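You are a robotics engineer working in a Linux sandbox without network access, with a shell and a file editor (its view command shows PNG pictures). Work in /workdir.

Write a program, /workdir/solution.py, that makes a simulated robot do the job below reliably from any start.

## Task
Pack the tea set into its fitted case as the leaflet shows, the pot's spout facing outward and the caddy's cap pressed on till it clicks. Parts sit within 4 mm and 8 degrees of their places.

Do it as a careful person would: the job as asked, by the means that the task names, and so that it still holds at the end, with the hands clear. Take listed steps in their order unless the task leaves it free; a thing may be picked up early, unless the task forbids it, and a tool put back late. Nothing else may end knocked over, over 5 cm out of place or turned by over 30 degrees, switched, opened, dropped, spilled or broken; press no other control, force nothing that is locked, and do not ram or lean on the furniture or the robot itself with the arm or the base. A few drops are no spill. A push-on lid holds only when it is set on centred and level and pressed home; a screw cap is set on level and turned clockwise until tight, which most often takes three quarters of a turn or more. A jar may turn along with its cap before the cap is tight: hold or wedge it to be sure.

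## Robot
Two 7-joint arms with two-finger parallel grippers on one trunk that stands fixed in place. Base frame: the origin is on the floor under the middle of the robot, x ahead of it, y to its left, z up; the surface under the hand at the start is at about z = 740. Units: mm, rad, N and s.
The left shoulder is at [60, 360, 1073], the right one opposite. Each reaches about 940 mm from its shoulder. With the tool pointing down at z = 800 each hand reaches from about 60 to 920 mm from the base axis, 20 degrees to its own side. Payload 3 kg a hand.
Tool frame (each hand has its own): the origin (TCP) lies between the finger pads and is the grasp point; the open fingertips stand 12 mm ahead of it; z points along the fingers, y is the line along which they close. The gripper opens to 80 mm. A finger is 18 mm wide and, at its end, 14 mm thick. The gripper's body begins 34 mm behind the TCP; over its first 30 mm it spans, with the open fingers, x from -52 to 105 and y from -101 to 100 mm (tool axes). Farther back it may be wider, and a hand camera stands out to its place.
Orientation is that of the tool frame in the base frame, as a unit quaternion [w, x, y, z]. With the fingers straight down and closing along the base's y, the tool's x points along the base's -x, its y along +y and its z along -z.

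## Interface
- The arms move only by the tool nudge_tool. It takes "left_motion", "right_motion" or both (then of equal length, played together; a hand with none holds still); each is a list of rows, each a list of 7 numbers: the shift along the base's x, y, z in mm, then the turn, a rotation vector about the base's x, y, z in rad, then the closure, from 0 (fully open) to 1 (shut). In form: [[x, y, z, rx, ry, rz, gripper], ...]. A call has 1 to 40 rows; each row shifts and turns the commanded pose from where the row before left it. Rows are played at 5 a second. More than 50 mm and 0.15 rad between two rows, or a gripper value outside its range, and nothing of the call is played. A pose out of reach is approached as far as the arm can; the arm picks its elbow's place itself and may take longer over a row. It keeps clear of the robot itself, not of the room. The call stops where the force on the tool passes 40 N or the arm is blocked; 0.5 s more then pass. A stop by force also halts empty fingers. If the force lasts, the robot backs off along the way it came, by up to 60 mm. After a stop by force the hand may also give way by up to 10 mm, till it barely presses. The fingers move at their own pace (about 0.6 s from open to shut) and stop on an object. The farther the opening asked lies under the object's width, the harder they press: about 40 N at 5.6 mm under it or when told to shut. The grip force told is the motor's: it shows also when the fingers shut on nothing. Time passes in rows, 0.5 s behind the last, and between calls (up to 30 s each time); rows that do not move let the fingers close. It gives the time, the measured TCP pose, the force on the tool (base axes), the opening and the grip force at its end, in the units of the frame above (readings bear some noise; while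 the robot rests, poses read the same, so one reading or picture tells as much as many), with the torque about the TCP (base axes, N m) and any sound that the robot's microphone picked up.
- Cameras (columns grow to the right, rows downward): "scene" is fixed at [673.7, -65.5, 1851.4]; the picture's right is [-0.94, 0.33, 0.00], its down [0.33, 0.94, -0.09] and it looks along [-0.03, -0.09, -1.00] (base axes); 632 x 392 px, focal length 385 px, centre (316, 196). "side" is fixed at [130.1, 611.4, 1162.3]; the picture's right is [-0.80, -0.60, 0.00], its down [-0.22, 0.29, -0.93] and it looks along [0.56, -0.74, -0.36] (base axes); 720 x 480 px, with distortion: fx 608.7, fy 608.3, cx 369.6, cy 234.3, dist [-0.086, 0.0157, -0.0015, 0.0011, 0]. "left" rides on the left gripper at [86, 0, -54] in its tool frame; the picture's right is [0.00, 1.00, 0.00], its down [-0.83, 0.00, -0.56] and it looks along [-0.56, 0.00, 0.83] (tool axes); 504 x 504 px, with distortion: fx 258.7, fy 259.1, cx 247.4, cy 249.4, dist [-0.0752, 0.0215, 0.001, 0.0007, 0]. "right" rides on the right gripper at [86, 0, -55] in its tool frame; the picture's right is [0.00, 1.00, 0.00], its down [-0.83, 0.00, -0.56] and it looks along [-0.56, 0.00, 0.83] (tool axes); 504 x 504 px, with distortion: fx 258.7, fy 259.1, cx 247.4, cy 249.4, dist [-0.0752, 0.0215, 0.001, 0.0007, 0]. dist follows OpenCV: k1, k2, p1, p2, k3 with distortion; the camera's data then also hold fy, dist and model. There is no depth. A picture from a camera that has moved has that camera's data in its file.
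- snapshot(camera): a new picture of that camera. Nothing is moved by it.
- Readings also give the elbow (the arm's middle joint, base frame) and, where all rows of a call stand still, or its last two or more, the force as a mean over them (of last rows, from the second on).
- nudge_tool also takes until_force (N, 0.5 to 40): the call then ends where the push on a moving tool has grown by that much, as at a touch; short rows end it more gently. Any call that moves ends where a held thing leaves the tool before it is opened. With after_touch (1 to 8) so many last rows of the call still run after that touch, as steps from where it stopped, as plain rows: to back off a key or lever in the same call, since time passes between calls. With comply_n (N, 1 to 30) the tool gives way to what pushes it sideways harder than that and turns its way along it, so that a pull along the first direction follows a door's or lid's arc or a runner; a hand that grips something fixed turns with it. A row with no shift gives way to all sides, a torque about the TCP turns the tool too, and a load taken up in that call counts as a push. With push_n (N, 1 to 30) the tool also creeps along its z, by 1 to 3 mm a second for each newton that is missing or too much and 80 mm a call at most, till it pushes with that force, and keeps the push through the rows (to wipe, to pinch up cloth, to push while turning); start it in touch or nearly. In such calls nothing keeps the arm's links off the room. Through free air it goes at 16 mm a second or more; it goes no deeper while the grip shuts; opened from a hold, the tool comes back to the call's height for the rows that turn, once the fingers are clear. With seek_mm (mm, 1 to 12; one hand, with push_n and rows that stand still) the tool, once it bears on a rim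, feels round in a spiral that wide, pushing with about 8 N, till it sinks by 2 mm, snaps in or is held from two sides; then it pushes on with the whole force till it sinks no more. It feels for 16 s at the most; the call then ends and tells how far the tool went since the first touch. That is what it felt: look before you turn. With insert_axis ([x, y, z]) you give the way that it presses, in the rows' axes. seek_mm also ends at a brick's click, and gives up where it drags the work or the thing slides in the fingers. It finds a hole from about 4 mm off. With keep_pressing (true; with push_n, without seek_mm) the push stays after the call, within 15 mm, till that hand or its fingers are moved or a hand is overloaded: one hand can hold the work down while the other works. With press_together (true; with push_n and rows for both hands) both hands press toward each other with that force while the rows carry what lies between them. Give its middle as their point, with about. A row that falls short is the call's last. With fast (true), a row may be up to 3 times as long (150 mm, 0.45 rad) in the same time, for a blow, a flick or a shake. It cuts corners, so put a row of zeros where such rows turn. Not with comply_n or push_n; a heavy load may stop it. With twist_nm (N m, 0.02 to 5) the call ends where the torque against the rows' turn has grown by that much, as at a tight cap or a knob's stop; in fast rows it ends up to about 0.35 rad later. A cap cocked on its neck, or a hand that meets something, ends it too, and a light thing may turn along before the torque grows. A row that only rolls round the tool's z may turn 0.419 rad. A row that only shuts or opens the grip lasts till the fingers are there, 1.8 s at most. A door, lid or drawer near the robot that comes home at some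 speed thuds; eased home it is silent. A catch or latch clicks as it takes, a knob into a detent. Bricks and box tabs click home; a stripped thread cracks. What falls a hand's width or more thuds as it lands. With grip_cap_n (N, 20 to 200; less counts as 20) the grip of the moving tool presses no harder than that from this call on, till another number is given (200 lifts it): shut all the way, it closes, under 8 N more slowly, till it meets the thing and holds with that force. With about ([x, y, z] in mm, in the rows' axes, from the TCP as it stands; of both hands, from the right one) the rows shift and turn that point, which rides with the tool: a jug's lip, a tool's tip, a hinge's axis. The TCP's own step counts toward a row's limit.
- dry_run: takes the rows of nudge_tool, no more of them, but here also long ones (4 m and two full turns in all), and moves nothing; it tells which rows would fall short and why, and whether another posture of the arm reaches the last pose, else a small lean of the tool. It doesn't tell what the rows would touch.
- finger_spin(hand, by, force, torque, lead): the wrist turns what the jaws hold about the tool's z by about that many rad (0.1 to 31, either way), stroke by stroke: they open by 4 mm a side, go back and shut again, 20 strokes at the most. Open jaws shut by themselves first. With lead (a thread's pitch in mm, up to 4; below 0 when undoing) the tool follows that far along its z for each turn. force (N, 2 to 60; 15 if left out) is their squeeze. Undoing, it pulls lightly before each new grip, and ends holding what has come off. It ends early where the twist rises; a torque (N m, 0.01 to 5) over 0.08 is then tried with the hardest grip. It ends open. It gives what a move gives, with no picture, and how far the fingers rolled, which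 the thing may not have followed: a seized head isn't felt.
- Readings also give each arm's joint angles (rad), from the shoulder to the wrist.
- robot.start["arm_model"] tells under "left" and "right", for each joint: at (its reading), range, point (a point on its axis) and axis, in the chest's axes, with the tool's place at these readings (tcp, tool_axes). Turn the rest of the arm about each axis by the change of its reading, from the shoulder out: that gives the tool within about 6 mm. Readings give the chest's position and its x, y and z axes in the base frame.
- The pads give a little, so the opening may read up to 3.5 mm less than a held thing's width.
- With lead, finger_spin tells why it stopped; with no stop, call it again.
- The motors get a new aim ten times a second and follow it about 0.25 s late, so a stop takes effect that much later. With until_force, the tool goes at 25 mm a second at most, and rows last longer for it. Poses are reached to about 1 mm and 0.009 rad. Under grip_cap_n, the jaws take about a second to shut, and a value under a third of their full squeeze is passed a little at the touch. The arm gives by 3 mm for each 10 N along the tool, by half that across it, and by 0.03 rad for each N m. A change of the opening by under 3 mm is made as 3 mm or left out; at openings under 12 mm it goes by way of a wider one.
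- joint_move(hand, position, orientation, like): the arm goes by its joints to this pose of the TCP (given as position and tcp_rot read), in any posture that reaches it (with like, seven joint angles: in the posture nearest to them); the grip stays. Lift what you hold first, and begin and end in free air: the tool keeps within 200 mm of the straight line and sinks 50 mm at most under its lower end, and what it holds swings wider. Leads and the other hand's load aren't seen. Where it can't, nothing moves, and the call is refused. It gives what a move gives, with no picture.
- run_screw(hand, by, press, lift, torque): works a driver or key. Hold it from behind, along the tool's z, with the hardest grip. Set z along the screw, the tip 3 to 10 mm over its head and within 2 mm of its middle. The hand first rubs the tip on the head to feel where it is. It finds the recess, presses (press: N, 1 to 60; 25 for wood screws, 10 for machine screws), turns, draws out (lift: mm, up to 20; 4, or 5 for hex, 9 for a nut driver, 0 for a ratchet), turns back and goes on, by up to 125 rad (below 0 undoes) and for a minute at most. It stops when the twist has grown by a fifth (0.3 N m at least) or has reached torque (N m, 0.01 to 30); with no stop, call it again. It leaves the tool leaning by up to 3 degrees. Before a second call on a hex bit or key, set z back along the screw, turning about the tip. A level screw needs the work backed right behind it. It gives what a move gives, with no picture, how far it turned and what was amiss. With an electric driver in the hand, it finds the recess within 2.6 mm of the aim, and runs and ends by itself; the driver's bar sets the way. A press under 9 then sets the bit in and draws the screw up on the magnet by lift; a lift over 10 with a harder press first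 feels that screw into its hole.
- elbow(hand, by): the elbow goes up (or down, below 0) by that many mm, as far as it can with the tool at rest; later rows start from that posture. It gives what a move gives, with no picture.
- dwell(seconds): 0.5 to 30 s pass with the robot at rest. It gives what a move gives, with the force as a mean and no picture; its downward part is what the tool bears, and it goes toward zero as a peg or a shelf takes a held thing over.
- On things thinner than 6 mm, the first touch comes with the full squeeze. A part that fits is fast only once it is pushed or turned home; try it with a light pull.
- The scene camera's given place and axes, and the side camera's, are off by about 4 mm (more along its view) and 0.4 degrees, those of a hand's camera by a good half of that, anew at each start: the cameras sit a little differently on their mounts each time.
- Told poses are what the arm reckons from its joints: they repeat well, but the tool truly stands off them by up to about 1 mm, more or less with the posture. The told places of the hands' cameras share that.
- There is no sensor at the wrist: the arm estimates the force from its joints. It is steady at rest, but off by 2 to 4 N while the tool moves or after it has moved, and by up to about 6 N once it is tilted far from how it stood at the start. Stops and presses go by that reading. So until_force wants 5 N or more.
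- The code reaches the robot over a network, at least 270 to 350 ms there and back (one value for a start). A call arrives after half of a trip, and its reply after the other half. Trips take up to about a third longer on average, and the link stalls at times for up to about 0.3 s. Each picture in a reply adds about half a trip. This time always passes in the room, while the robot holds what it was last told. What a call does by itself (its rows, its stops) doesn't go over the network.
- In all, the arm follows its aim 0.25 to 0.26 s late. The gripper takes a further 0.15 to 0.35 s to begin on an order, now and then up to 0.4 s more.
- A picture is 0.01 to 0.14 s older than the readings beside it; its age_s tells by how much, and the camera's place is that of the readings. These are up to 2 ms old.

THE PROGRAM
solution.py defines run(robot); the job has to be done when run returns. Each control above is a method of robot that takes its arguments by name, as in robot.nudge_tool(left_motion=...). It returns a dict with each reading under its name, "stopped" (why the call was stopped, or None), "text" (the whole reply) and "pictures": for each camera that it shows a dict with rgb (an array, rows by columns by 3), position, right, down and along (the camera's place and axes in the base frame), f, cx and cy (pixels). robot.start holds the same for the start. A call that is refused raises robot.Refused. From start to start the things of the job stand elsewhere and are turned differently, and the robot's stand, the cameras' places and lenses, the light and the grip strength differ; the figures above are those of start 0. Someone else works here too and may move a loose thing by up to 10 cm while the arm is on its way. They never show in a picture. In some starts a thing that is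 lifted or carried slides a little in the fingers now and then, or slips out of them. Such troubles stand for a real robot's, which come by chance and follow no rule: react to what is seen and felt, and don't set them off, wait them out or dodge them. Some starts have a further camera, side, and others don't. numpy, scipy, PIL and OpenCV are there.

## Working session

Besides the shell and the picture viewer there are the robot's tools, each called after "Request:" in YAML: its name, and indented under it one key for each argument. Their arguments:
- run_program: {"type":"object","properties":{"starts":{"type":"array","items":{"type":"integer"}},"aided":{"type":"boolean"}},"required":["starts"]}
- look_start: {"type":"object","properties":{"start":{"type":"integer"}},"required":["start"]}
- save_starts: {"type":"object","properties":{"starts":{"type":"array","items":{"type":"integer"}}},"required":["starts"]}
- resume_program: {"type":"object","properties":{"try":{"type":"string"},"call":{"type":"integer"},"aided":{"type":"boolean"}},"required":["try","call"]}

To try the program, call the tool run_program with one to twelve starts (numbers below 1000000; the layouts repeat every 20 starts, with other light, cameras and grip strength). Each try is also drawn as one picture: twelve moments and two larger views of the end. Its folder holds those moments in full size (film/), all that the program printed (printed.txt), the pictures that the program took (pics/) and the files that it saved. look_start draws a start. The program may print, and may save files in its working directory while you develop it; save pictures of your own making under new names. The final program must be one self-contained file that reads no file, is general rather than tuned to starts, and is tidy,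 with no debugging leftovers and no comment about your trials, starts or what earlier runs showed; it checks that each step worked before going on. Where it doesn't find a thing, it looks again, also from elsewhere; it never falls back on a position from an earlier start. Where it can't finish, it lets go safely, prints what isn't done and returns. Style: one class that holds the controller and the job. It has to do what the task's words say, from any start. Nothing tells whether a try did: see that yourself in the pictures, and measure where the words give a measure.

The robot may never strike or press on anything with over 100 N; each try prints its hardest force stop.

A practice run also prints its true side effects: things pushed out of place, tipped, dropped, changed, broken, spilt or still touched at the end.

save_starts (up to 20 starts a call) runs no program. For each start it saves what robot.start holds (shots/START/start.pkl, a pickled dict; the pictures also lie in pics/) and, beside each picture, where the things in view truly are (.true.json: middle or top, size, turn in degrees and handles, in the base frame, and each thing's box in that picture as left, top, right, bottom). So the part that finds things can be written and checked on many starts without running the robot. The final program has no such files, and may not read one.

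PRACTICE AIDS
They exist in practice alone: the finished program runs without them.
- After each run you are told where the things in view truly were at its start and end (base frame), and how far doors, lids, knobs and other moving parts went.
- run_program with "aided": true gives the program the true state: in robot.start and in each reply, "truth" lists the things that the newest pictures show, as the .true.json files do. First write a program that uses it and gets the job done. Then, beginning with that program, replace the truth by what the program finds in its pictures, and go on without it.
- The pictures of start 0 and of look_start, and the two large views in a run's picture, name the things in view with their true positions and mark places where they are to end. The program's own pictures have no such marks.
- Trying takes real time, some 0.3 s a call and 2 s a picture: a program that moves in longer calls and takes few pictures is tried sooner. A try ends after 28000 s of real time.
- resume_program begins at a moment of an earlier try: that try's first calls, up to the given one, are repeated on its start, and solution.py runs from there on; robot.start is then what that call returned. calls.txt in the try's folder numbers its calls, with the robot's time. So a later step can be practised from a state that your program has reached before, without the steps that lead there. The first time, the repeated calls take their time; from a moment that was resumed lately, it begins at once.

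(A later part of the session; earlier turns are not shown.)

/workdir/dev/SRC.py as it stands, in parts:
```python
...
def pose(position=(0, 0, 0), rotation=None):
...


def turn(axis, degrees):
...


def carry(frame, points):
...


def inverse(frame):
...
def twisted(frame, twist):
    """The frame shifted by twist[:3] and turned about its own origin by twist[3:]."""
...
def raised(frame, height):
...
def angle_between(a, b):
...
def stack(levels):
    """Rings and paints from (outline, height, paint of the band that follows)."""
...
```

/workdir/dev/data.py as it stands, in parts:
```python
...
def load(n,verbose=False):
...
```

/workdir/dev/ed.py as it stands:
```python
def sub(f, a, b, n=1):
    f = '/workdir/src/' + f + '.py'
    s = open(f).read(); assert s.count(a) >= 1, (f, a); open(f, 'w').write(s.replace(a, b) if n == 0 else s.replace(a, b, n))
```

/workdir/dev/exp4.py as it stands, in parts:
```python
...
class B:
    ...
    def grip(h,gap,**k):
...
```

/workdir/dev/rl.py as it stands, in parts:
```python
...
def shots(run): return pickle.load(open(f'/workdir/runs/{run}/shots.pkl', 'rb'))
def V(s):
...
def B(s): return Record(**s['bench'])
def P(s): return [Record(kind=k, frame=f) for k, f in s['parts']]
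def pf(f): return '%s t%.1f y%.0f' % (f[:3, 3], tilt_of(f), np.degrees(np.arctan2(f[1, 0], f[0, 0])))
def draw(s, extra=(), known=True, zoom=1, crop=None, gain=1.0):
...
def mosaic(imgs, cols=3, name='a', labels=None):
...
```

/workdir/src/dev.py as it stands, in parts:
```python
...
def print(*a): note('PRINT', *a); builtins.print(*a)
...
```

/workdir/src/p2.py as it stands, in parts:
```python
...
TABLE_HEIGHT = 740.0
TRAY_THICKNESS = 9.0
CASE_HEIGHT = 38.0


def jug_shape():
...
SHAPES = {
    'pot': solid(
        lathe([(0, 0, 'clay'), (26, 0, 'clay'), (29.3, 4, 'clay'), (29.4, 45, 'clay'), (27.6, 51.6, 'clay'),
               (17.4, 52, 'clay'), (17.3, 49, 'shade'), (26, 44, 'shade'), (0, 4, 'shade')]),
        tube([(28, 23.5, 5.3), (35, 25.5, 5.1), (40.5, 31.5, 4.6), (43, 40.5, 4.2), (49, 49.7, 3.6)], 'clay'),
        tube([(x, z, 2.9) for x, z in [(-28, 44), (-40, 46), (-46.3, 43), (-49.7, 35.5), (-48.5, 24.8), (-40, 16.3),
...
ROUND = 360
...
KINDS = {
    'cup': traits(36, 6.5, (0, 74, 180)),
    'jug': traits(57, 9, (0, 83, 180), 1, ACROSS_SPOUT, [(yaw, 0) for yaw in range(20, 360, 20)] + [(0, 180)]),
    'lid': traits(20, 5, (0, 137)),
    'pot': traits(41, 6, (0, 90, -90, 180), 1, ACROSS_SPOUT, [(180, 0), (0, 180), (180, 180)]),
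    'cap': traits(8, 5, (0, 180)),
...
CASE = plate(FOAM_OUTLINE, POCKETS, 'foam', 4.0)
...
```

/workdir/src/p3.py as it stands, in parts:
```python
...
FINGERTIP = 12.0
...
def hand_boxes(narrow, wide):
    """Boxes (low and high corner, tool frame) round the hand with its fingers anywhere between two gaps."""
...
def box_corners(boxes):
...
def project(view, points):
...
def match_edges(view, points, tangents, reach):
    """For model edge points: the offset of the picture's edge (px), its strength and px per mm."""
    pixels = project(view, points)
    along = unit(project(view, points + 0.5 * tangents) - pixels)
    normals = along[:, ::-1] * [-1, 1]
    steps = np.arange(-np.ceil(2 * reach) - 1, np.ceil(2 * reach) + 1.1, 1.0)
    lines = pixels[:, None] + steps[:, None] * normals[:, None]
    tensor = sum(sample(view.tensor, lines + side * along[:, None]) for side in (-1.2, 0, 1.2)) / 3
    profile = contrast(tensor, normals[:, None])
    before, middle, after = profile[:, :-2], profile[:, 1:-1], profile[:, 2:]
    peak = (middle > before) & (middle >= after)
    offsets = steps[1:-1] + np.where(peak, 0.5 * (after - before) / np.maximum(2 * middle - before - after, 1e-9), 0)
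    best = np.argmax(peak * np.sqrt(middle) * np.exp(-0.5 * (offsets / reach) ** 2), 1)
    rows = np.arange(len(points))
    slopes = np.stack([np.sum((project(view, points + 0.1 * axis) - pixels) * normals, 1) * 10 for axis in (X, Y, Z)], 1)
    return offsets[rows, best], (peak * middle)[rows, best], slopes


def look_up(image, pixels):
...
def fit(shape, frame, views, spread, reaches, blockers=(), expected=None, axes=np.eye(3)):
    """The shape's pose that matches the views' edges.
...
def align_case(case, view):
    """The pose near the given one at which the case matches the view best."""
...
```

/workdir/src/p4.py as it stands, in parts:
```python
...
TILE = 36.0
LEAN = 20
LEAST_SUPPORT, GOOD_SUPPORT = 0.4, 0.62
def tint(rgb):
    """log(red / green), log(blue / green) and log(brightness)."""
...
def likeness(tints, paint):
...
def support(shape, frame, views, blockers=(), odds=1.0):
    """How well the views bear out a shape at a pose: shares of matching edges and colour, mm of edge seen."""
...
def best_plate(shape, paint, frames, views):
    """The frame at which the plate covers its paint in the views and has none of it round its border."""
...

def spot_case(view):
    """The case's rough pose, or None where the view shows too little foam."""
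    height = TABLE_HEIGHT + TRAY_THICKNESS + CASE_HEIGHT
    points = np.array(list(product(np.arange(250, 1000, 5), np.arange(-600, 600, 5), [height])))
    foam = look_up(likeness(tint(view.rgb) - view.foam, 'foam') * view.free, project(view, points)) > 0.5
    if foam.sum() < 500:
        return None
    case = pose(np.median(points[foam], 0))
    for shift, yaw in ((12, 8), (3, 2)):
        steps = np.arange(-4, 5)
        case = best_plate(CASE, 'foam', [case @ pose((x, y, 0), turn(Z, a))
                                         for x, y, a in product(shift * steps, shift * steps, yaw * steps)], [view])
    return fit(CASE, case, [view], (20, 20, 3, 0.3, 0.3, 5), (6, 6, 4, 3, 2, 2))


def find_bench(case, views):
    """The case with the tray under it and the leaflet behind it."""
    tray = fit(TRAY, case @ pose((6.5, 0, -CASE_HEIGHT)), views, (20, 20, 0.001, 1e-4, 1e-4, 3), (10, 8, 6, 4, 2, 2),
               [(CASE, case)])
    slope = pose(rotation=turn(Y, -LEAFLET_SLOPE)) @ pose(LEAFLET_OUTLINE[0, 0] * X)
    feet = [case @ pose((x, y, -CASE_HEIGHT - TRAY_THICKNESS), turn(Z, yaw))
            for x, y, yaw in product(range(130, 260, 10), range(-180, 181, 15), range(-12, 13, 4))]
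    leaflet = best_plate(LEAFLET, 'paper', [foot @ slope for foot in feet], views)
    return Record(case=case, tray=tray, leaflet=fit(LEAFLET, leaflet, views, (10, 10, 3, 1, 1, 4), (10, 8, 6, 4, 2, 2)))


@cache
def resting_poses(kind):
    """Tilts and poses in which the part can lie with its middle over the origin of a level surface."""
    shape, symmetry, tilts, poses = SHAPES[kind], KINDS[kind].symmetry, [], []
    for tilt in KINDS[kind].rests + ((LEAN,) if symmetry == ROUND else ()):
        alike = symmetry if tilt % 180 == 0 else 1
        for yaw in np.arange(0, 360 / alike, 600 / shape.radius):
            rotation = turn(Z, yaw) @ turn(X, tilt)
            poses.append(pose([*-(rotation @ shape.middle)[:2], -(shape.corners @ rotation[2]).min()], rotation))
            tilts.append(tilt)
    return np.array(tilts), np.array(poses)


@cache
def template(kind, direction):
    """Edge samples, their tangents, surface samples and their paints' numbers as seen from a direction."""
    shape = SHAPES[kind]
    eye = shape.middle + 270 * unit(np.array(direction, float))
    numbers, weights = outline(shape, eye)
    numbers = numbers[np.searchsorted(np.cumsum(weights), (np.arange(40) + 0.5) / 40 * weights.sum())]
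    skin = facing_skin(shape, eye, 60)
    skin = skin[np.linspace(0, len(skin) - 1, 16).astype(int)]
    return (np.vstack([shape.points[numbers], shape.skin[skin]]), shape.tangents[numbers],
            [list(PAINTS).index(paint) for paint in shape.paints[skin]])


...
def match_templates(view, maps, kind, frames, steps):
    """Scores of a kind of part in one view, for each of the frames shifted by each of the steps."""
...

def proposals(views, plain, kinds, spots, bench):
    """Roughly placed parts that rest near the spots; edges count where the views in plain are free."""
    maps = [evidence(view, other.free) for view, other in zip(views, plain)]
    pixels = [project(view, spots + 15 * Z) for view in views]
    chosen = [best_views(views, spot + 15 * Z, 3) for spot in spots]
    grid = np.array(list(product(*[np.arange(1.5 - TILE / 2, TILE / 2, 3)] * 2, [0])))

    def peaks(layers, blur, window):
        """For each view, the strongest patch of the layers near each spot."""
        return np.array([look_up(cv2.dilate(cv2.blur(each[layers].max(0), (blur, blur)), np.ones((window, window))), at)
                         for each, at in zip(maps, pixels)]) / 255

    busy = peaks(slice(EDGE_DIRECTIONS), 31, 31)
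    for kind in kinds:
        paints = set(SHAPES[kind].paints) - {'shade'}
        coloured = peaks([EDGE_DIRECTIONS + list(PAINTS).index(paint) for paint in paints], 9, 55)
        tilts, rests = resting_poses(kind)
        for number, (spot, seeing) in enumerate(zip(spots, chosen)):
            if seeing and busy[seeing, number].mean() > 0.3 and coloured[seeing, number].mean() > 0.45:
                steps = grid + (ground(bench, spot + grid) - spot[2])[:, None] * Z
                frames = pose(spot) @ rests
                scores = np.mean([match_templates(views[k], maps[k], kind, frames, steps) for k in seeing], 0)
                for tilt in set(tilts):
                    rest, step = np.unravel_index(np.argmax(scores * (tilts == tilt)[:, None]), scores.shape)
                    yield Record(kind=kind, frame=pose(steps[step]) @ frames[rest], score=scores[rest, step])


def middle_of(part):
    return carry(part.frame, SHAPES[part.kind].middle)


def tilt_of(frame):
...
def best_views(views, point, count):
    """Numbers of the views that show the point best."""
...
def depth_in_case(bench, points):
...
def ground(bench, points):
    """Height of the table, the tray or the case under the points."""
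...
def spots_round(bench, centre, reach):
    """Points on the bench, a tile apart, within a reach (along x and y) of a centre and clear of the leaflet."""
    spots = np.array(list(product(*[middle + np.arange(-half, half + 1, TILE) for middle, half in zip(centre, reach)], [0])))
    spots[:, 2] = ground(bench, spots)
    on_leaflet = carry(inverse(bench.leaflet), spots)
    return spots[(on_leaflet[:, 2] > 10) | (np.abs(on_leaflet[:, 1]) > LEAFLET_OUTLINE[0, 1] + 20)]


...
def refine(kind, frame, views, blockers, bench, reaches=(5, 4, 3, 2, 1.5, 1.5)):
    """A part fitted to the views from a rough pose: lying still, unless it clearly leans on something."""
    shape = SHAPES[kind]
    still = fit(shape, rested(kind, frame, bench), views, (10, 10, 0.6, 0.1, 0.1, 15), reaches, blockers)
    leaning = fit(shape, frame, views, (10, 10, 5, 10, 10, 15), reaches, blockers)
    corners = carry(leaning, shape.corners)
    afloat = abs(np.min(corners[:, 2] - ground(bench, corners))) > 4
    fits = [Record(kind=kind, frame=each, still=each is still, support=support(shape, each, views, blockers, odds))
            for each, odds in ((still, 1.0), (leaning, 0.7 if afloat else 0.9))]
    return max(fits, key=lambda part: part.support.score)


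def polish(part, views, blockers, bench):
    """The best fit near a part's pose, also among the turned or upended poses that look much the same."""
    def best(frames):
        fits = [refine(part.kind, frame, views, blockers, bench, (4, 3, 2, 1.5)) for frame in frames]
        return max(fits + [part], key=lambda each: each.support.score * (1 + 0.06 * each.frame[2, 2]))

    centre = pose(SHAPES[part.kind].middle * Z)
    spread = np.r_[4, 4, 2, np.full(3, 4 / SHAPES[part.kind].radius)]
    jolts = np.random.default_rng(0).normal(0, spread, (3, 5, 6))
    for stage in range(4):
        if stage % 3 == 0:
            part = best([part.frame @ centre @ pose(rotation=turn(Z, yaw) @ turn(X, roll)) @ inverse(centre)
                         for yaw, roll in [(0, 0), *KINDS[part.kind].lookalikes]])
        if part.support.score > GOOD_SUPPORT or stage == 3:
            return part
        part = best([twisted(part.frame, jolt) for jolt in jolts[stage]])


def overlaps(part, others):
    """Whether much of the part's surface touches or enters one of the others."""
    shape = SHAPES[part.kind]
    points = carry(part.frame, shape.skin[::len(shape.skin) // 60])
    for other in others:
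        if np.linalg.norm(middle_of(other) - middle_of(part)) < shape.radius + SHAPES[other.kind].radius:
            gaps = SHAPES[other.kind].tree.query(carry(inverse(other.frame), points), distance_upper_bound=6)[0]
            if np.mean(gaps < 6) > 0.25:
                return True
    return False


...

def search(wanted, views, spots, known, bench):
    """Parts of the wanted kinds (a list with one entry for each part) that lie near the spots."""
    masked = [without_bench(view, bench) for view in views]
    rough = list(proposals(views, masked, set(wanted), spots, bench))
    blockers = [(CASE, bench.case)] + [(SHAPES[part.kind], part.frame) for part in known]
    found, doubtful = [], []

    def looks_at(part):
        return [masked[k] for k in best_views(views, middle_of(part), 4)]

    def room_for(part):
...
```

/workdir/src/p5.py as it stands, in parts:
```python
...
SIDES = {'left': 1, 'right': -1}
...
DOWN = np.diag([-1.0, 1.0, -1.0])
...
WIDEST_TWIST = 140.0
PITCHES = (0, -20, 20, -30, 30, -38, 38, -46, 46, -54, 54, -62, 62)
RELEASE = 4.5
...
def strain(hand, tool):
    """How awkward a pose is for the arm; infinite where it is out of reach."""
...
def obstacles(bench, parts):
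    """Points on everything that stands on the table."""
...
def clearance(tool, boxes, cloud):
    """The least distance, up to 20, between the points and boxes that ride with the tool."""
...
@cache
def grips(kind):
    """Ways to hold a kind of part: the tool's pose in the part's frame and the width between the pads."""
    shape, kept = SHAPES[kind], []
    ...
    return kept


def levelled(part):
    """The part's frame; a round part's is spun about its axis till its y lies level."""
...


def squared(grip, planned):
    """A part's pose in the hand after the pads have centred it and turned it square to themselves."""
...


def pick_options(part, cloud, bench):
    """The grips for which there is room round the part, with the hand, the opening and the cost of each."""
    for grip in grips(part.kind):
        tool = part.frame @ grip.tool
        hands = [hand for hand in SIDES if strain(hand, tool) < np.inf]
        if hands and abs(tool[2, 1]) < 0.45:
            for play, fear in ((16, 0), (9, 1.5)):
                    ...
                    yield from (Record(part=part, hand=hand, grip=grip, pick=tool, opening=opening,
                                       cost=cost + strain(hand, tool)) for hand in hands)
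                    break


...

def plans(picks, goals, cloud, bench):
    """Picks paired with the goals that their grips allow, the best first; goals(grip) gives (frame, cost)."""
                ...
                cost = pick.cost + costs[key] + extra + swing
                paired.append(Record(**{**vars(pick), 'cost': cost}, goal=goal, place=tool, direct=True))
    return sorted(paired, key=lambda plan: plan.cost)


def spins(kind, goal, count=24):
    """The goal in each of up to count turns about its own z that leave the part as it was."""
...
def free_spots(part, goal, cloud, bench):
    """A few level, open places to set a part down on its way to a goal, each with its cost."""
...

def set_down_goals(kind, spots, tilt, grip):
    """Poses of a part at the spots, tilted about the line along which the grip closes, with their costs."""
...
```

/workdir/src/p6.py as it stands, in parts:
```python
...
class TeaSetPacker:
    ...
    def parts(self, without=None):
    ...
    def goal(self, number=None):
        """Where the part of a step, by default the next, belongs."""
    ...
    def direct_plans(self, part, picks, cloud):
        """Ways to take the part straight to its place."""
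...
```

```bash
cd /workdir && grep -n -B12 -m1 "no way" runs/010_start2/log.txt | cut -c1-260; echo; grep -n -B14 -m1 "no way" runs/010_start4/log.txt | cut -c1-260; grep -h "left the tool\|slipped" runs/010_start*/log.txt | cut -c1-200
```

```text
222-1146.4   study #155 [378.1 400.5 741.3] t0.0 y3 s0.80 | truth d[0.1 0.5 1.4] t0 y3.0
223-1152.0   study #156 [378.4 400.6 741.2] t0.0 y3 s0.83 | truth d[0.4 0.6 1.3] t0 y3.0
224-1166.7   load #157 [-0.2  0.2 -0.   0.   0.1  0. ] e0.88 gap 48.7 err [ -1.1  -1.6 -26.2  -0.1  -0.1   0.1]
225-1166.7   case #157 True [ 0.2  0.2 -0.2 -0.1 -0.  -0. ]
226-1169.6   load #158 [-0.   0.1 -0.  -0.   0.   0.1] e0.88 gap 48.7 err [ -0.6   0.3 -16.   -0.2  -0.2   0.2]
227-1169.6   case #158 True [-0.2 -0.   0.1 -0.  -0.  -0. ]
228-1172.0   load #159 [ 0.   0.  -0.  -0.   0.  -0.1] e0.88 gap 48.7 err [  0.8  -0.1 -15.7   0.2   0.    0.1]
229-1172.0   case #159 True [-0.2 -0.1 -0.1 -0.   0.  -0. ]
230-1177.5   release [ 0.9 -0.8 -0.4  0.1  0.2  0.4] [-0.5, -0.3, 6.8] call 585
231-1185.2   case #160 True [ 0.3 -0.2 -0.3 -0.   0.  -0. ]
232-1185.2   inplace #160 13 True True e0.90 c0.94 s0.85 mm277 [-18.8 -68.5 -11.9] t0.6 y0
233-1185.2 PACKED 14 saucer [-18.8 -68.5 -11.9] t0.6 y0 | truth d[0.  0.7 1.3] t0 y0.0 cpu 127
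234:1185.2 PRINT Trying again: no way was found to move the saucer.

49- 304.1 plan 2 pot left direct c4.7 pitch 0 deep 0 open 75 head 68 -120 call 166
50- 315.8   study #52 [708.7 144.7 749.2] t0.0 y-82 s0.67 | truth d[-1.3 -0.3  0.2] t0 y-82.0
51- 321.1   study #53 [708.6 144.2 749.4] t0.1 y-85 s0.58 | truth d[-1.4 -0.8  0.4] t0 y-82.0
52- 334.6   load #54 [ 0.5  0.  -0.1 -0.   0.4  0. ] e0.74 gap 58.0 err [  0.5  -0.3 -42.4  -0.    0.4  -0.1]
53- 334.6   case #54 True [-0.3 -0.9  0.3  0.   0.   0. ]
54- 337.1   load #55 [ 0.1  0.   0.1 -0.   0.1  0.1] e0.73 gap 58.0 err [ -0.   -0.3 -32.2  -0.3   0.1   0.5]
55- 337.1   case #55 True [ 0.2  0.   0.1 -0.  -0.  -0. ]
56- 339.2    stop 181 left stopped in row 17 (left hand): the force on the tool changed by as much as was asked; the commanded pose now lies on the row's line, as far along as the tool got [674.4, -25.2, 806.8] [1.3, 1.7, 2.5] gap 58.0 []
57- 343.4   release [-0.1  0.5 -0.2  0.  -0.  -0. ] [1.3, 1.7, 2.5] call 181
58- 350.1   case #56 True [-0.5 -0.1  0.1  0.  -0.   0.1]
59- 350.1   inplace #56 2 True True e0.70 c0.57 s0.54 mm377 [ 52.2  75.2 -27.1] t1.1 y90
60- 350.1 PACKED 3 pot [ 52.2  75.2 -27.1] t1.1 y90 | truth d[-0.1  0.4  1.8] t0 y90.0 cpu 34
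61- 358.0 plan 3 sieve right direct c2.2 pitch 0 deep 4 open 70 head 43 45 call 188
62- 364.3   study #57 [ 638.  -477.8  771.5] t180.0 y10 s0.49 | truth d[7.  3.2 0.5] t0 y-86.0
63: 364.3 PRINT Trying again: no way was found to move the sieve.
 976.3    stop 464 left stopped in row 16 (left hand): the held thing left the tool; the commanded pose is now the measured one [537.0, 3.8, 841.4] [-0.3, 2.8, 2.2] gap 9.0 []
 982.6 PRINT Trying again: the saucer slipped out of the fingers.
 139.7    stop 80 right stopped in row 11 (right hand): the held thing left the tool; the commanded pose is now the measured one [697.6, -381.8, 873.0] [-0.7, -1.0, -0.5] gap 0.0 []
 144.7 PRINT Trying again: the caddy slipped out of the fingers.
 907.0    stop 456 left stopped in row 7 (left hand): the held thing left the tool; the commanded pose is now the measured one [495.5, 203.6, 838.7] [0.7, -0.2, 0.9] gap 39.2 []
 911.1 PRINT Trying again: the saucer slipped out of the fingers.
1046.0    stop 533 right stopped in row 7 (right hand): the held thing left the tool; the commanded pose is now the measured one [511.4, -303.8, 830.7] [0.9, -0.4, -0.3] gap 0.0 []
1050.4 PRINT Trying again: the tongs slipped out of the fingers.
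```

```bash
cd /workdir && grep -n -A8 "saucer slipped" runs/010_start2/log.txt | cut -c1-220; python3 - <<'EOF'
exec(open('/workdir/dev/rl.py').read())
S=shots('010_start2'); I=[i for i,s in enumerate(S) if 982<s['t']<1030]; print(I)
print([ (t['centre'],t['tilt'],t['yaw']) for t in S[-1]['truth'] if 'saucer' in t['name']])
s=S[-1]; print([(k,pf(f)) for k,f in s['parts'] if k=='saucer'])
sau=[(k,f) for k,f in s['parts'] if k=='saucer' and f[2,3]>790]
S4=shots('010_start4')
mosaic([draw(S[i],extra=sau,known=False,zoom=2,crop=((515,35,800),126)) for i in I[:3]]+[draw(S4[57],zoom=2,crop=((631,-481,760),126))],cols=2)
EOF
```

```text
214: 982.6 PRINT Trying again: the saucer slipped out of the fingers.
215- 994.0   case #123 True [ 0.   0.4  0.6  0.1  0.1 -0.1]
216-1046.7 found sau0.76 bru0.83 ton0.58 missing ['saucer']
217-1122.2 found sau0.76 bru0.83 ton0.58 sau0.41 missing []
218-1122.2 refound [('saucer', '[517.8  34.6 797.3] t36.8 y55', 0.41, '| truth d[ 0.4 -0.5  0.6] t43 y-51.0')] []
219-1132.2 plan 13 saucer left direct c4.3 pitch 0 deep 0 open 66 head 3 -0 call 563
220-1138.8   study #154 [378.1 400.6 741.2] t0.0 y3 s0.83 | truth d[0.1 0.6 1.2] t0 y3.0
221-1138.8 plan 13 saucer left direct c4.3 pitch 0 deep 0 open 66 head 3 -0 call 567
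222-1146.4   study #155 [378.1 400.5 741.3] t0.0 y3 s0.80 | truth d[0.1 0.5 1.4] t0 y3.0
[123, 124, 125, 126, 127, 128, 129, 130, 131, 132]
[([515.0, 35.0, 800.0], 43, -51.0), ([555.0, -67.0, 763.0], 0, -90.0), ([555.0, -69.0, 779.0], 0, 0.0), ([555.0, -68.0, 771.0], 0, 180.0)]
[('saucer', '[553.7 -67.3 760.1] t2.3 y-1'), ('saucer', '[553.8 -67.8 768.2] t0.4 y-91'), ('saucer', '[517.8  34.6 797.3] t36.8 y55'), ('saucer', '[555.2 -68.4 775.9] t0.1 y0')]
```

View /workdir/view/a.jpg

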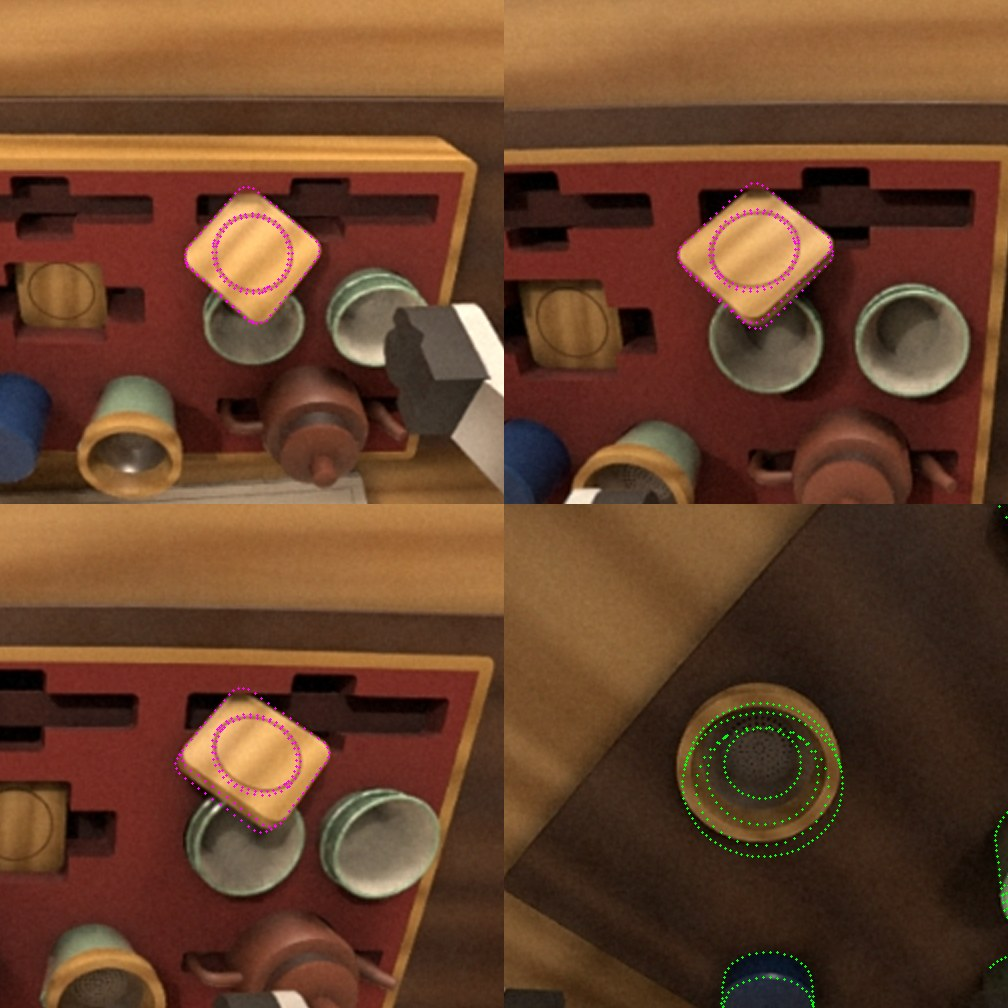

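```bash
cd /workdir && cp -r src src_010 && grep -h "heard" runs/010_start*/log.txt | sed 's/.*heard/heard/' | sort | uniq -c | sort -rn | head; python3 - <<'EOF'
exec(open('dev/ed.py').read())
# ---- p2
sub('p2', "CASE_HEIGHT = 38.0\n", "CASE_HEIGHT = 38.0\nCASE_TOP = TABLE_HEIGHT + TRAY_THICKNESS + CASE_HEIGHT\n")
# ---- p3
sub('p3', """    slopes = np.stack([np.sum((project(view, points + 0.1 * axis) - pixels) * normals, 1) * 10 for axis in (X, Y, Z)], 1)
""", """    slopes = 10 * np.sum((project(view, points + 0.1 * np.eye(3)[:, None]) - pixels) * normals, 2).T
""")
# ---- p4
s=open('src/p4.py').read()
a=s.index('def spot_case(view):'); b=s.index('def find_bench(')
s=s[:a]+'''def match_case(case, views):
    """The pose within about 100 mm and 35 degrees of the given one at which the case covers the views' foam."""
    for shifts, yaws in ((np.arange(-96, 97, 12), np.arange(-32, 33, 8)), (np.arange(-12, 13, 3), np.arange(-8, 9, 2))):
        frames = [case @ pose((x, y, 0), turn(Z, yaw)) for x, y, yaw in product(shifts, shifts, yaws)]
        case = best_plate(CASE, 'foam', frames, views)
    return case


def spot_case(view):
    """The case's rough pose, or None where the view does not show it."""
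    points = np.array(list(product(np.arange(250, 1000, 5), np.arange(-600, 600, 5), [CASE_TOP])))
    foam = look_up(likeness(tint(view.rgb) - view.foam, 'foam') * view.free, project(view, points)) > 0.5
    if foam.sum() < 500:
        return None
    case = match_case(pose(np.median(points[foam], 0)), [view])
    case = fit(CASE, case, [view], (20, 20, 1, 1e-4, 1e-4, 5), (6, 6, 4, 3, 2, 2))
    return case if support(CASE, align_case(case, view), [view]).edges > 0.45 else None


'''+s[b:]
a=s.index('@cache\ndef resting_poses'); b=s.index('@cache\ndef template')
s=s[:a]+'''def standing(kind, rotation):
    """The pose in which a part so turned touches a level surface with its middle over the origin."""
    shape = SHAPES[kind]
    return pose([*-(rotation @ shape.middle)[:2], -(shape.corners @ rotation[2]).min()], rotation)


@cache
def likely_poses(kind, fallen):
    """Groups of poses over the origin: those in which the part rests or, if it has fallen, any at all."""
    if fallen:
        turns, lifts = Rotation.random(2400, 0).as_matrix(), np.linspace(-28, 40, 2400)
        return np.split(np.array([raised(standing(kind, each), lift) for each, lift in zip(turns, lifts)]), 6)
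    symmetry, groups = KINDS[kind].symmetry, []
    for tilt in KINDS[kind].rests + ((LEAN,) if symmetry == ROUND else ()):
        yaws = np.arange(0, 360 / (symmetry if tilt % 180 == 0 else 1), 600 / SHAPES[kind].radius)
        groups.append(np.array([standing(kind, turn(Z, yaw) @ turn(X, tilt)) for yaw in yaws]))
    return groups


'''+s[b:]
s=s.replace("def proposals(views, plain, kinds, spots, bench):", "def proposals(views, plain, kinds, spots, bench, fallen):")
a=s.index("        tilts, rests = resting_poses(kind)"); b=s.index("def middle_of(part)")
s=s[:a]+'''        for number, (spot, seeing) in enumerate(zip(spots, chosen)):
            if seeing and busy[seeing, number].mean() > 0.3 and coloured[seeing, number].mean() > 0.45:
                steps = grid + (ground(bench, spot + grid) - spot[2])[:, None] * Z
                for group in likely_poses(kind, fallen):
                    frames = pose(spot) @ group
                    scores = np.mean([match_templates(views[k], maps[k], kind, frames, steps) for k in seeing], 0)
                    frame, step = np.unravel_index(np.argmax(scores), scores.shape)
                    yield Record(kind=kind, frame=pose(steps[step]) @ frames[frame], score=scores[frame, step])


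'''+s[b:]
s=s.replace("""    spots = np.array(list(product(*[middle + np.arange(-half, half + 1, TILE) for middle, half in zip(centre, reach)], [0])))
""","""    lines = [middle + np.arange(-half, half + 1, TILE) for middle, half in zip(centre, reach)]
    spots = np.array(list(product(*lines, [0])))
""")
s=s.replace("""    afloat = abs(np.min(corners[:, 2] - ground(bench, corners))) > 4
""","""    afloat = abs(np.min(corners[:, 2] - ground(bench, corners))) > 4 and depth_in_case(bench, corners).max() < 0
""")
a=s.index("def polish("); b=s.index("def overlaps(")
s=s[:a]+'''def lookalikes(kind, frame):
    """The pose itself and the turned or upended ones in which the part looks much the same."""
    centre = pose(SHAPES[kind].middle * Z)
    return [frame @ centre @ pose(rotation=turn(Z, yaw) @ turn(X, roll)) @ inverse(centre)
            for yaw, roll in [(0, 0), *KINDS[kind].lookalikes]]


def polish(part, views, blockers, bench):
    """The best fit near a part's pose; several views also decide between the poses that look alike."""
    def best(frames):
        fits = [refine(part.kind, frame, views, blockers, bench, (4, 3, 2, 1.5)) for frame in frames]
        return max(fits + [part], key=lambda each: each.support.score * (1 + 0.06 * each.frame[2, 2]))

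    spread = np.r_[4, 4, 2, np.full(3, 4 / SHAPES[part.kind].radius)]
    jolts = np.random.default_rng(0).normal(0, spread, (3, 5, 6))
    for stage in range(4):
        if stage % 3 == 0 and len(views) > 1:
            part = best(lookalikes(part.kind, part.frame))
        if part.support.score > GOOD_SUPPORT or stage == 3:
            return part
        part = best([twisted(part.frame, jolt) for jolt in jolts[stage]])


'''+s[b:]
s=s.replace("def search(wanted, views, spots, known, bench):","def search(wanted, views, spots, known, bench, fallen=False):")
s=s.replace("proposals(views, masked, set(wanted), spots, bench))","proposals(views, masked, set(wanted), spots, bench, fallen))")
open('src/p4.py','w').write(s)

# ---- p5
s=open('src/p5.py').read()
a=s.index('@cache\ndef grips'); b=s.index('def levelled')
s=s[:a]+'''def between_pads(kind, tool, margin=0):
    """The points of a part that lie between the pads, in the frame of a tool that is given in the part's."""
    local = carry(inverse(tool), np.vstack([SHAPES[kind].skin, SHAPES[kind].corners]))
    return local[(np.abs(local[:, 0]) < 9 + margin) & (np.abs(local[:, 2] - 1.5) < 10.5 + margin)]


def fits_round(kind, tool, width):
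    return clearance(tool, hand_boxes(width + 6, width + 6), SHAPES[kind].skin) > 2


@cache
def packing_grips(kind):
    """Ways to hold a part for packing it: the tool's pose in the part's frame and the width between the pads."""
    grips = []
    for azimuth, pitch, deeper in product(KINDS[kind].azimuths, (0, -20, 20), (0, 4)):
        rotation = turn(Z, azimuth) @ turn(Y, pitch) @ DOWN
        tool = pose(KINDS[kind].hold * Z + (KINDS[kind].reach + deeper - FINGERTIP) * rotation[:, 2], rotation)
        width = 2 * np.abs(between_pads(kind, tool)[:, 1]).max()
        askew = abs((azimuth + 90) % 180 - 90) if KINDS[kind].symmetry == 1 else 0
        if fits_round(kind, tool, width):
            grips.append(Record(tool=tool, width=width, cost=(4 - deeper) / 8 + askew / 60))
    return grips


def relay_grips(part):
    """Ways to hold a part as it lies, with the pads on level, opposite and fairly square spots."""
    kind, frame = part.kind, part.frame
    axis = frame[:3, 2] if tilt_of(frame) % 177 > 3 and KINDS[kind].symmetry != 1 else frame[:3, 0]
    first, aside = np.degrees(np.arctan2(axis[1], axis[0])), 0.4 * SHAPES[kind].radius
    centre = carry(frame, SHAPES[kind].middle * Z)
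    for heading, pitch, x, z in product(range(0, 360, 15), PITCHES, (0, -aside, aside), range(0, -25, -6)):
        rotation = turn(Z, first + heading) @ turn(Y, pitch) @ DOWN
        tool = inverse(frame) @ pose(centre + rotation @ (x, 0, z), rotation)
        points = between_pads(kind, tool)
        if len(points) > 20:
            low, high = points[:, 1].min(), points[:, 1].max()
            one, other = points[points[:, 1] < low + 1, ::2], points[points[:, 1] > high - 1, ::2]
            width, tool = high - low, tool @ pose((low + high) / 2 * Y)
            skew = cKDTree(one).query(other)[0].min() / max(width, 12)
            slope = (np.ptp(between_pads(kind, tool, 3)[:, 1]) - width) / 6
            if 5 < width < 71 and skew < 0.25 and slope < 0.5 and fits_round(kind, tool, width):
                yield Record(tool=tool, width=width, cost=np.hypot(x, z) / 12 + 10 * skew + 4 * slope)


def uprighted(kind, grip):
    """The pose over the origin in which a grip lets the part be stood on a level surface as upright as can be."""
    held = inverse(grip.tool)[:3, :3]
    ideal = np.degrees(np.arctan2(held[0, 2], -held[2, 2]))
    corners = carry(grip.tool, box_corners(hand_boxes(grip.width, grip.width + 12)))
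    poses = [(pitch, standing(kind, turn(Y, pitch) @ DOWN @ held)) for pitch in [np.clip(ideal, -62, 62), *PITCHES]]
    drops = [(max(1.2 + abs(pitch) / 25 - carry(frame, corners)[:, 2].min(), 0), frame) for pitch, frame in poses]
    drop, frame = min(drops, key=lambda each: tilt_of(each[1]) + 2 * each[0])
    return raised(frame, drop)


'''+s[b:]
a=s.index('def levelled'); b=s.index('def squared')
s=s[:a]+s[b:]
s=s.replace("def pick_options(part, cloud, bench):","def pick_options(part, grips, hands, cloud, bench):")
s=s.replace("""    for grip in grips(part.kind):
        tool = part.frame @ grip.tool
        hands = [hand for hand in SIDES if strain(hand, tool) < np.inf]
        if hands and abs(tool[2, 1]) < 0.45:""","""    for grip in grips:
        tool = part.frame @ grip.tool
        able = [hand for hand in hands if strain(hand, tool) < np.inf]
        if able and abs(tool[2, 1]) < 0.3:""")
s=s.replace("cost=cost + strain(hand, tool)) for hand in hands)","cost=cost + strain(hand, tool)) for hand in able)")
s=s.replace("def plans(picks, goals, cloud, bench):","def plans(picks, goals, cloud, bench, direct):").replace("place=tool, direct=True))","place=tool, direct=direct))")
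a=s.index('def set_down_goals')
s=s[:a]+'''def direct_plans(part, goal, hands, cloud, bench):
    """Ways to take a part straight to its goal."""
    goals = [(each, 0) for each in spins(part.kind, goal)]
    picks = pick_options(part, packing_grips(part.kind), hands, cloud, bench)
    return plans(picks, lambda grip: goals, cloud, bench, True)


def set_down_plans(picks, part, goal, cloud, bench):
    """Ways to stand a part on a free spot on its way to its goal, as upright as can be."""
    spots = free_spots(part, goal, cloud, bench)
    for pick in picks:
        pick.grip.stance = uprighted(part.kind, pick.grip)
        lowest = carry(pick.grip.stance, SHAPES[part.kind].corners)[:, 2].min()
        pick.cost += tilt_of(pick.grip.stance) / 6 + lowest / 3

    def goals(grip):
        return [(pose(spot, turn(Z, yaw)) @ grip.stance, cost) for spot, cost in spots for yaw in range(0, 360, 45)]

    return plans(sorted(picks, key=lambda pick: pick.cost)[:24], goals, cloud, bench, False)


def relay_plans(part, goal, hands, cloud, bench):
    """Ways to take a part that can't go straight to its goal and stand it somewhere better."""
    picks = pick_options(part, [*packing_grips(part.kind), *relay_grips(part)], hands, cloud, bench)
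    return set_down_plans(list(picks), part, goal, cloud, bench)


'''
s=s.replace("PITCHES = (0, -20, 20, -30, 30, -38, 38, -46, 46, -54, 54, -62, 62)","PITCHES = (0, -20, 20, -30, 30, -38, 38, -46, 46, -54, 54)")
open('src/p5.py','w').write(s)
EOF
cat > dev/t_relay.py <<'EOF'
exec(open('/workdir/dev/rl.py').read())
import time
def test(run, shot, kind, pick=lambda p: True):
    s = shots(run)[shot]; b = B(s); parts = P(s); part = next(p for p in parts[s['packed']:] if p.kind == kind and pick(p))
    cloud = obstacles(b, [p for p in parts if p is not part]); t = time.time()
    G = list(relay_grips(part)); t1 = time.time() - t
    R = relay_plans(part, b.case, tuple(SIDES), cloud, b)
    print(run, kind, pf(part.frame), len(G), 'grips %.1fs' % t1, len(R), 'plans %.1fs' % (time.time() - t - t1))
    for p in R[:1] + R[20:21]: print('   ', p.hand, 'c%.1f' % p.cost, 'w%.1f' % p.grip.width, 'lean %.0f -> %.0f' % (angle_between(p.pick[:3, 2], -Z), angle_between(p.place[:3, 2], -Z)), 'tcp in part', p.grip.tool[:3, 3], 'y', p.grip.tool[:3, 1], 'goal', pf(p.goal))
test('010_start2', -1, 'saucer', lambda p: p.frame[2, 3] > 790)
test('010_start4', 57, 'sieve')
test('010_start6', 32, 'infuser'); test('010_start6', 32, 'cup', lambda p: tilt_of(p.frame) > 30)
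test('010_start7', 32, 'infuser'); test('010_start8', 32, 'tongs'); test('010_start9', 32, 'caddy'); test('010_start9', 32, 'pot'); test('010_start9', 32, 'lid')
EOF
python3 dev/t_relay.py
```

```text
      7 heard: snap']
010_start2 saucer [517.8  34.6 797.3] t36.8 y55 404 grips 0.9s 854 plans 4.2s
    left c6.3 w65.3 lean 38 -> 1 tcp in part [-0.2  0.2 16. ] y [0.7 0.7 0. ] goal [362.7  53.6 741.4] t0.0 y3
    right c6.4 w65.3 lean 30 -> 7 tcp in part [ 1.  -1.1 16. ] y [0.7 0.7 0. ] goal [362.7 -18.4 741.4] t0.0 y93
010_start4 sieve [ 634.9 -474.5  749.4] t0.0 y-2 3440 grips 2.7s 864 plans 8.0s
    right c1.7 w54.0 lean 0 -> 0 tcp in part [ 0.   0.  22.5] y [-0.7  0.7  0. ] goal [ 628.2 -477.7  749.5] t0.0 y0
    right c2.0 w53.9 lean 0 -> 0 tcp in part [ 0.   0.  22.5] y [-0.9  0.5  0. ] goal [ 628.2 -477.7  749.5] t0.0 y30
010_start6 infuser [725.1 282.4 758.1] t82.0 y90 2046 grips 1.9s 597 plans 5.9s
    left c10.9 w41.0 lean 20 -> 62 tcp in part [ 0.   5.3 34.7] y [-1.  0.  0.] goal [399.9 170.3 741.6] t0.0 y135
    left c11.2 w41.0 lean 20 -> 62 tcp in part [ 0.  10.6 37.5] y [-1.  0.  0.] goal [363.9 170.3 741.6] t0.0 y135
010_start6 cup [598.  337.2 755.4] t74.0 y178 1718 grips 1.8s 673 plans 5.3s
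    left c7.2 w50.0 lean 20 -> 54 tcp in part [ 0.  -2.4 31.5] y [-1. -0. -0.] goal [399.9 206.3 741.6] t0.0 y180
    left c7.5 w50.0 lean 30 -> 44 tcp in part [-0.   3.6 39.5] y [-1. -0. -0.] goal [399.9 170.3 741.6] t0.0 y180
010_start7 infuser [680.5 386.  754.7] t82.0 y178 2046 grips 2.1s 527 plans 6.0s
    left c7.6 w41.0 lean 30 -> 52 tcp in part [-0.   4.7 22.8] y [-1. -0.  0.] goal [362.8 220.2 738.7] t0.0 y180
    left c8.1 w41.0 lean 30 -> 52 tcp in part [-0.   4.7 22.8] y [-1. -0.  0.] goal [362.8 220.2 738.7] t0.0 y-90
010_start8 tongs [585.9 425.1 758.7] t90.0 y-0 235 grips 0.6s 710 plans 2.1s
    left c19.7 w15.0 lean 0 -> 4 tcp in part [ 0.9 12.   7.5] y [-0.  0. -1.] goal [417.7 202.5 749.9] t90.0 y-45
    left c20.2 w15.0 lean 0 -> 4 tcp in part [ 0.9 12.   7.5] y [-0.  0. -1.] goal [417.7  58.5 749.9] t90.0 y-45Traceback (most recent call last):
  File "/workdir/dev/t_relay.py", line 13, in <module>
    test('010_start7', 32, 'infuser'); test('010_start8', 32, 'tongs'); test('010_start9', 32, 'caddy'); test('010_start9', 32, 'pot'); test('010_start9', 32, 'lid')
                                                                        ~~~~^^^^^^^^^^^^^^^^^^^^^^^^^^^
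  File "/workdir/dev/t_relay.py", line 4, in test
    s = shots(run)[shot]; b = B(s); parts = P(s); part = next(p for p in parts[s['packed']:] if p.kind == kind and pick(p))
                                                         ~~~~^^^^^^^^^^^^^^^^^^^^^^^^^^^^^^^^^^^^^^^^^^^^^^^^^^^^^^^^^^^^^^
StopIteration
```

```bash
cd /workdir && ls shots | head -30 | tr '\n' ' '; python3 - <<'EOF'
import json,glob
for k in range(20):
    T={}
    for f in glob.glob(f'/workdir/shots/{k}/pics/*.true.json'):
        d=json.load(open(f)); d=d['things'] if isinstance(d,dict) and 'things' in d else d
        for t in d: T[(t['name'],tuple(t['centre']))]=t
    print(k,[(t['name'].split()[-1],t['centre'],t['tilt'],t['yaw']) for t in T.values() if t.get('tilt',0)>3])
EOF
```

```text
0 1 10 11 12 13 14 15 16 17 18 19 2 3 4 5 6 7 8 9 0 []
1 []
2 []
3 []
4 [('caddy', [716.0, -538.0, 775.0], 18, -72.0)]
5 [('sieve', [576.0, -432.0, 756.0], 23, -51.0), ('caddy', [727.0, -423.0, 775.0], 19, 134.0)]
6 [('infuser', [743.0, 282.0, 759.0], 82, -123.0), ('cup', [598.0, 355.0, 759.0], 74, 169.0)]
7 [('infuser', [682.0, 405.0, 759.0], 82, 10.0)]
8 [('tongs', [561.0, -451.0, 753.0], 6, 94.0)]
9 [('caddy', [790.0, -587.0, 775.0], 19, -30.0)]
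10 [('infuser', [746.0, 442.0, 759.0], 82, 88.0), ('saucer', [428.0, 434.0, 749.0], 10, 71.0)]
11 []
12 []
13 [('infuser', [744.0, 241.0, 759.0], 82, 54.0)]
14 [('cup', [546.0, 355.0, 759.0], 74, 1.0)]
15 [('tongs', [546.0, -468.0, 756.0], 8, -3.0)]
16 []
17 [('saucer', [426.0, 391.0, 749.0], 10, 22.0)]
18 [('infuser', [762.0, 405.0, 759.0], 82, -178.0)]
19 [('saucer', [479.0, 270.0, 749.0], 11, 21.0)]
```

```bash
cd /workdir && cat > dev/found.py <<'EOF'
exec(open('/workdir/dev/rl.py').read())
import glob
for d in sorted(sum((glob.glob(f'/workdir/runs/{p}_start*') for p in sys.argv[1:]), [])):
    S = shots(d.split('/')[-1]); n = next(i for i, s in enumerate(S) if s['parts']); T = {}
    for s in S[:n + 1]:
        for t in s['truth'] or []: T[(t['name'], tuple(np.round(np.array(t['centre']) / 5)))] = t
    out = []
    for k, f in S[n]['parts']:
        m = carry(f, SHAPES[k].middle * Z); C = [t for t in T.values() if t['name'].endswith(k)]
        if C:
            t = min(C, key=lambda t: np.linalg.norm(m - t['centre'])); e = np.linalg.norm(m - t['centre'])
            dy = (np.degrees(np.arctan2(f[1, 0], f[0, 0])) - t['yaw'] + 180) % 360 - 180 if KINDS[k].symmetry == 1 else 0
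            if e > 6 or abs(tilt_of(f) - t['tilt']) > 8 or 10 < abs(dy) < 170: out.append('%s %s | %s t%s dy%.0f' % (k, pf(f), t['centre'], t['tilt'], dy))
            elif abs(dy) > 10: out.append(k + ':180')
    print(d.split('/')[-1], len(S[n]['parts']), out)
EOF
python3 dev/found.py 010; grep found runs/010_start8/log.txt | cut -c1-250;  python3 - <<'EOF'
exec(open('/workdir/dev/rl.py').read())
S=shots('010_start8'); s=S[32]; f=[p for p in P(s) if p.kind=='tongs'][0]
V_=[i for i in range(9,29) if S[i]['bench']]
vs=[V(S[i]) for i in V_]; k=best_views(vs, middle_of(f), 2); k2=best_views(vs, np.array([561,-451,753.]), 2)
mosaic([draw(S[V_[i]],extra=[('tongs',f.frame)],known=False,zoom=2,crop=(middle_of(f),100)) for i in k]+[draw(S[V_[i]],known=False,zoom=2,crop=((561,-451,753),100)) for i in k2],cols=2)
EOF
```

```text
010_start0 17 ['pot:180']
010_start1 17 ['pot:180', 'tongs [ 361.6 -347.7  740.9] t0.0 y-105 | [367.0, -333.0, 747.0] t0 dy2']
010_start2 17 ['pot:180', 'tongs [ 368.3 -335.7  740.1] t0.0 y-81 | [371.0, -355.0, 747.0] t0 dy-2']
010_start3 17 ['pot:180', 'tongs [ 518.9 -529.   746.2] t90.0 y167 | [520.0, -527.0, 747.0] t0 dy-178']
010_start4 17 ['pot:180']
010_start5 17 ['pot:180']
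010_start6 17 ['pot:180']
010_start7 17 ['pot:180']
010_start8 17 ['pot:180', 'tongs [585.9 425.1 758.7] t90.0 y-0 | [561.0, -451.0, 753.0] t6 dy-94']
010_start9 17 ['pot:180']
  93.1 found cup0.69 cup0.63 cup0.65 cup0.70 jug0.69 lid0.81 cap0.81 cad0.73 sau0.73 sau0.77 sau0.77 sau0.75 sie0.76 bru0.71 pot0.61 inf0.59 ton0.59 missing []
 147.8 refound [('caddy', '[ 705.  -385.3  751.3] t0.0 y-2', 0.76, '| truth d[ 1.  -0.3  2.3] t0 y-71.0')] []
```

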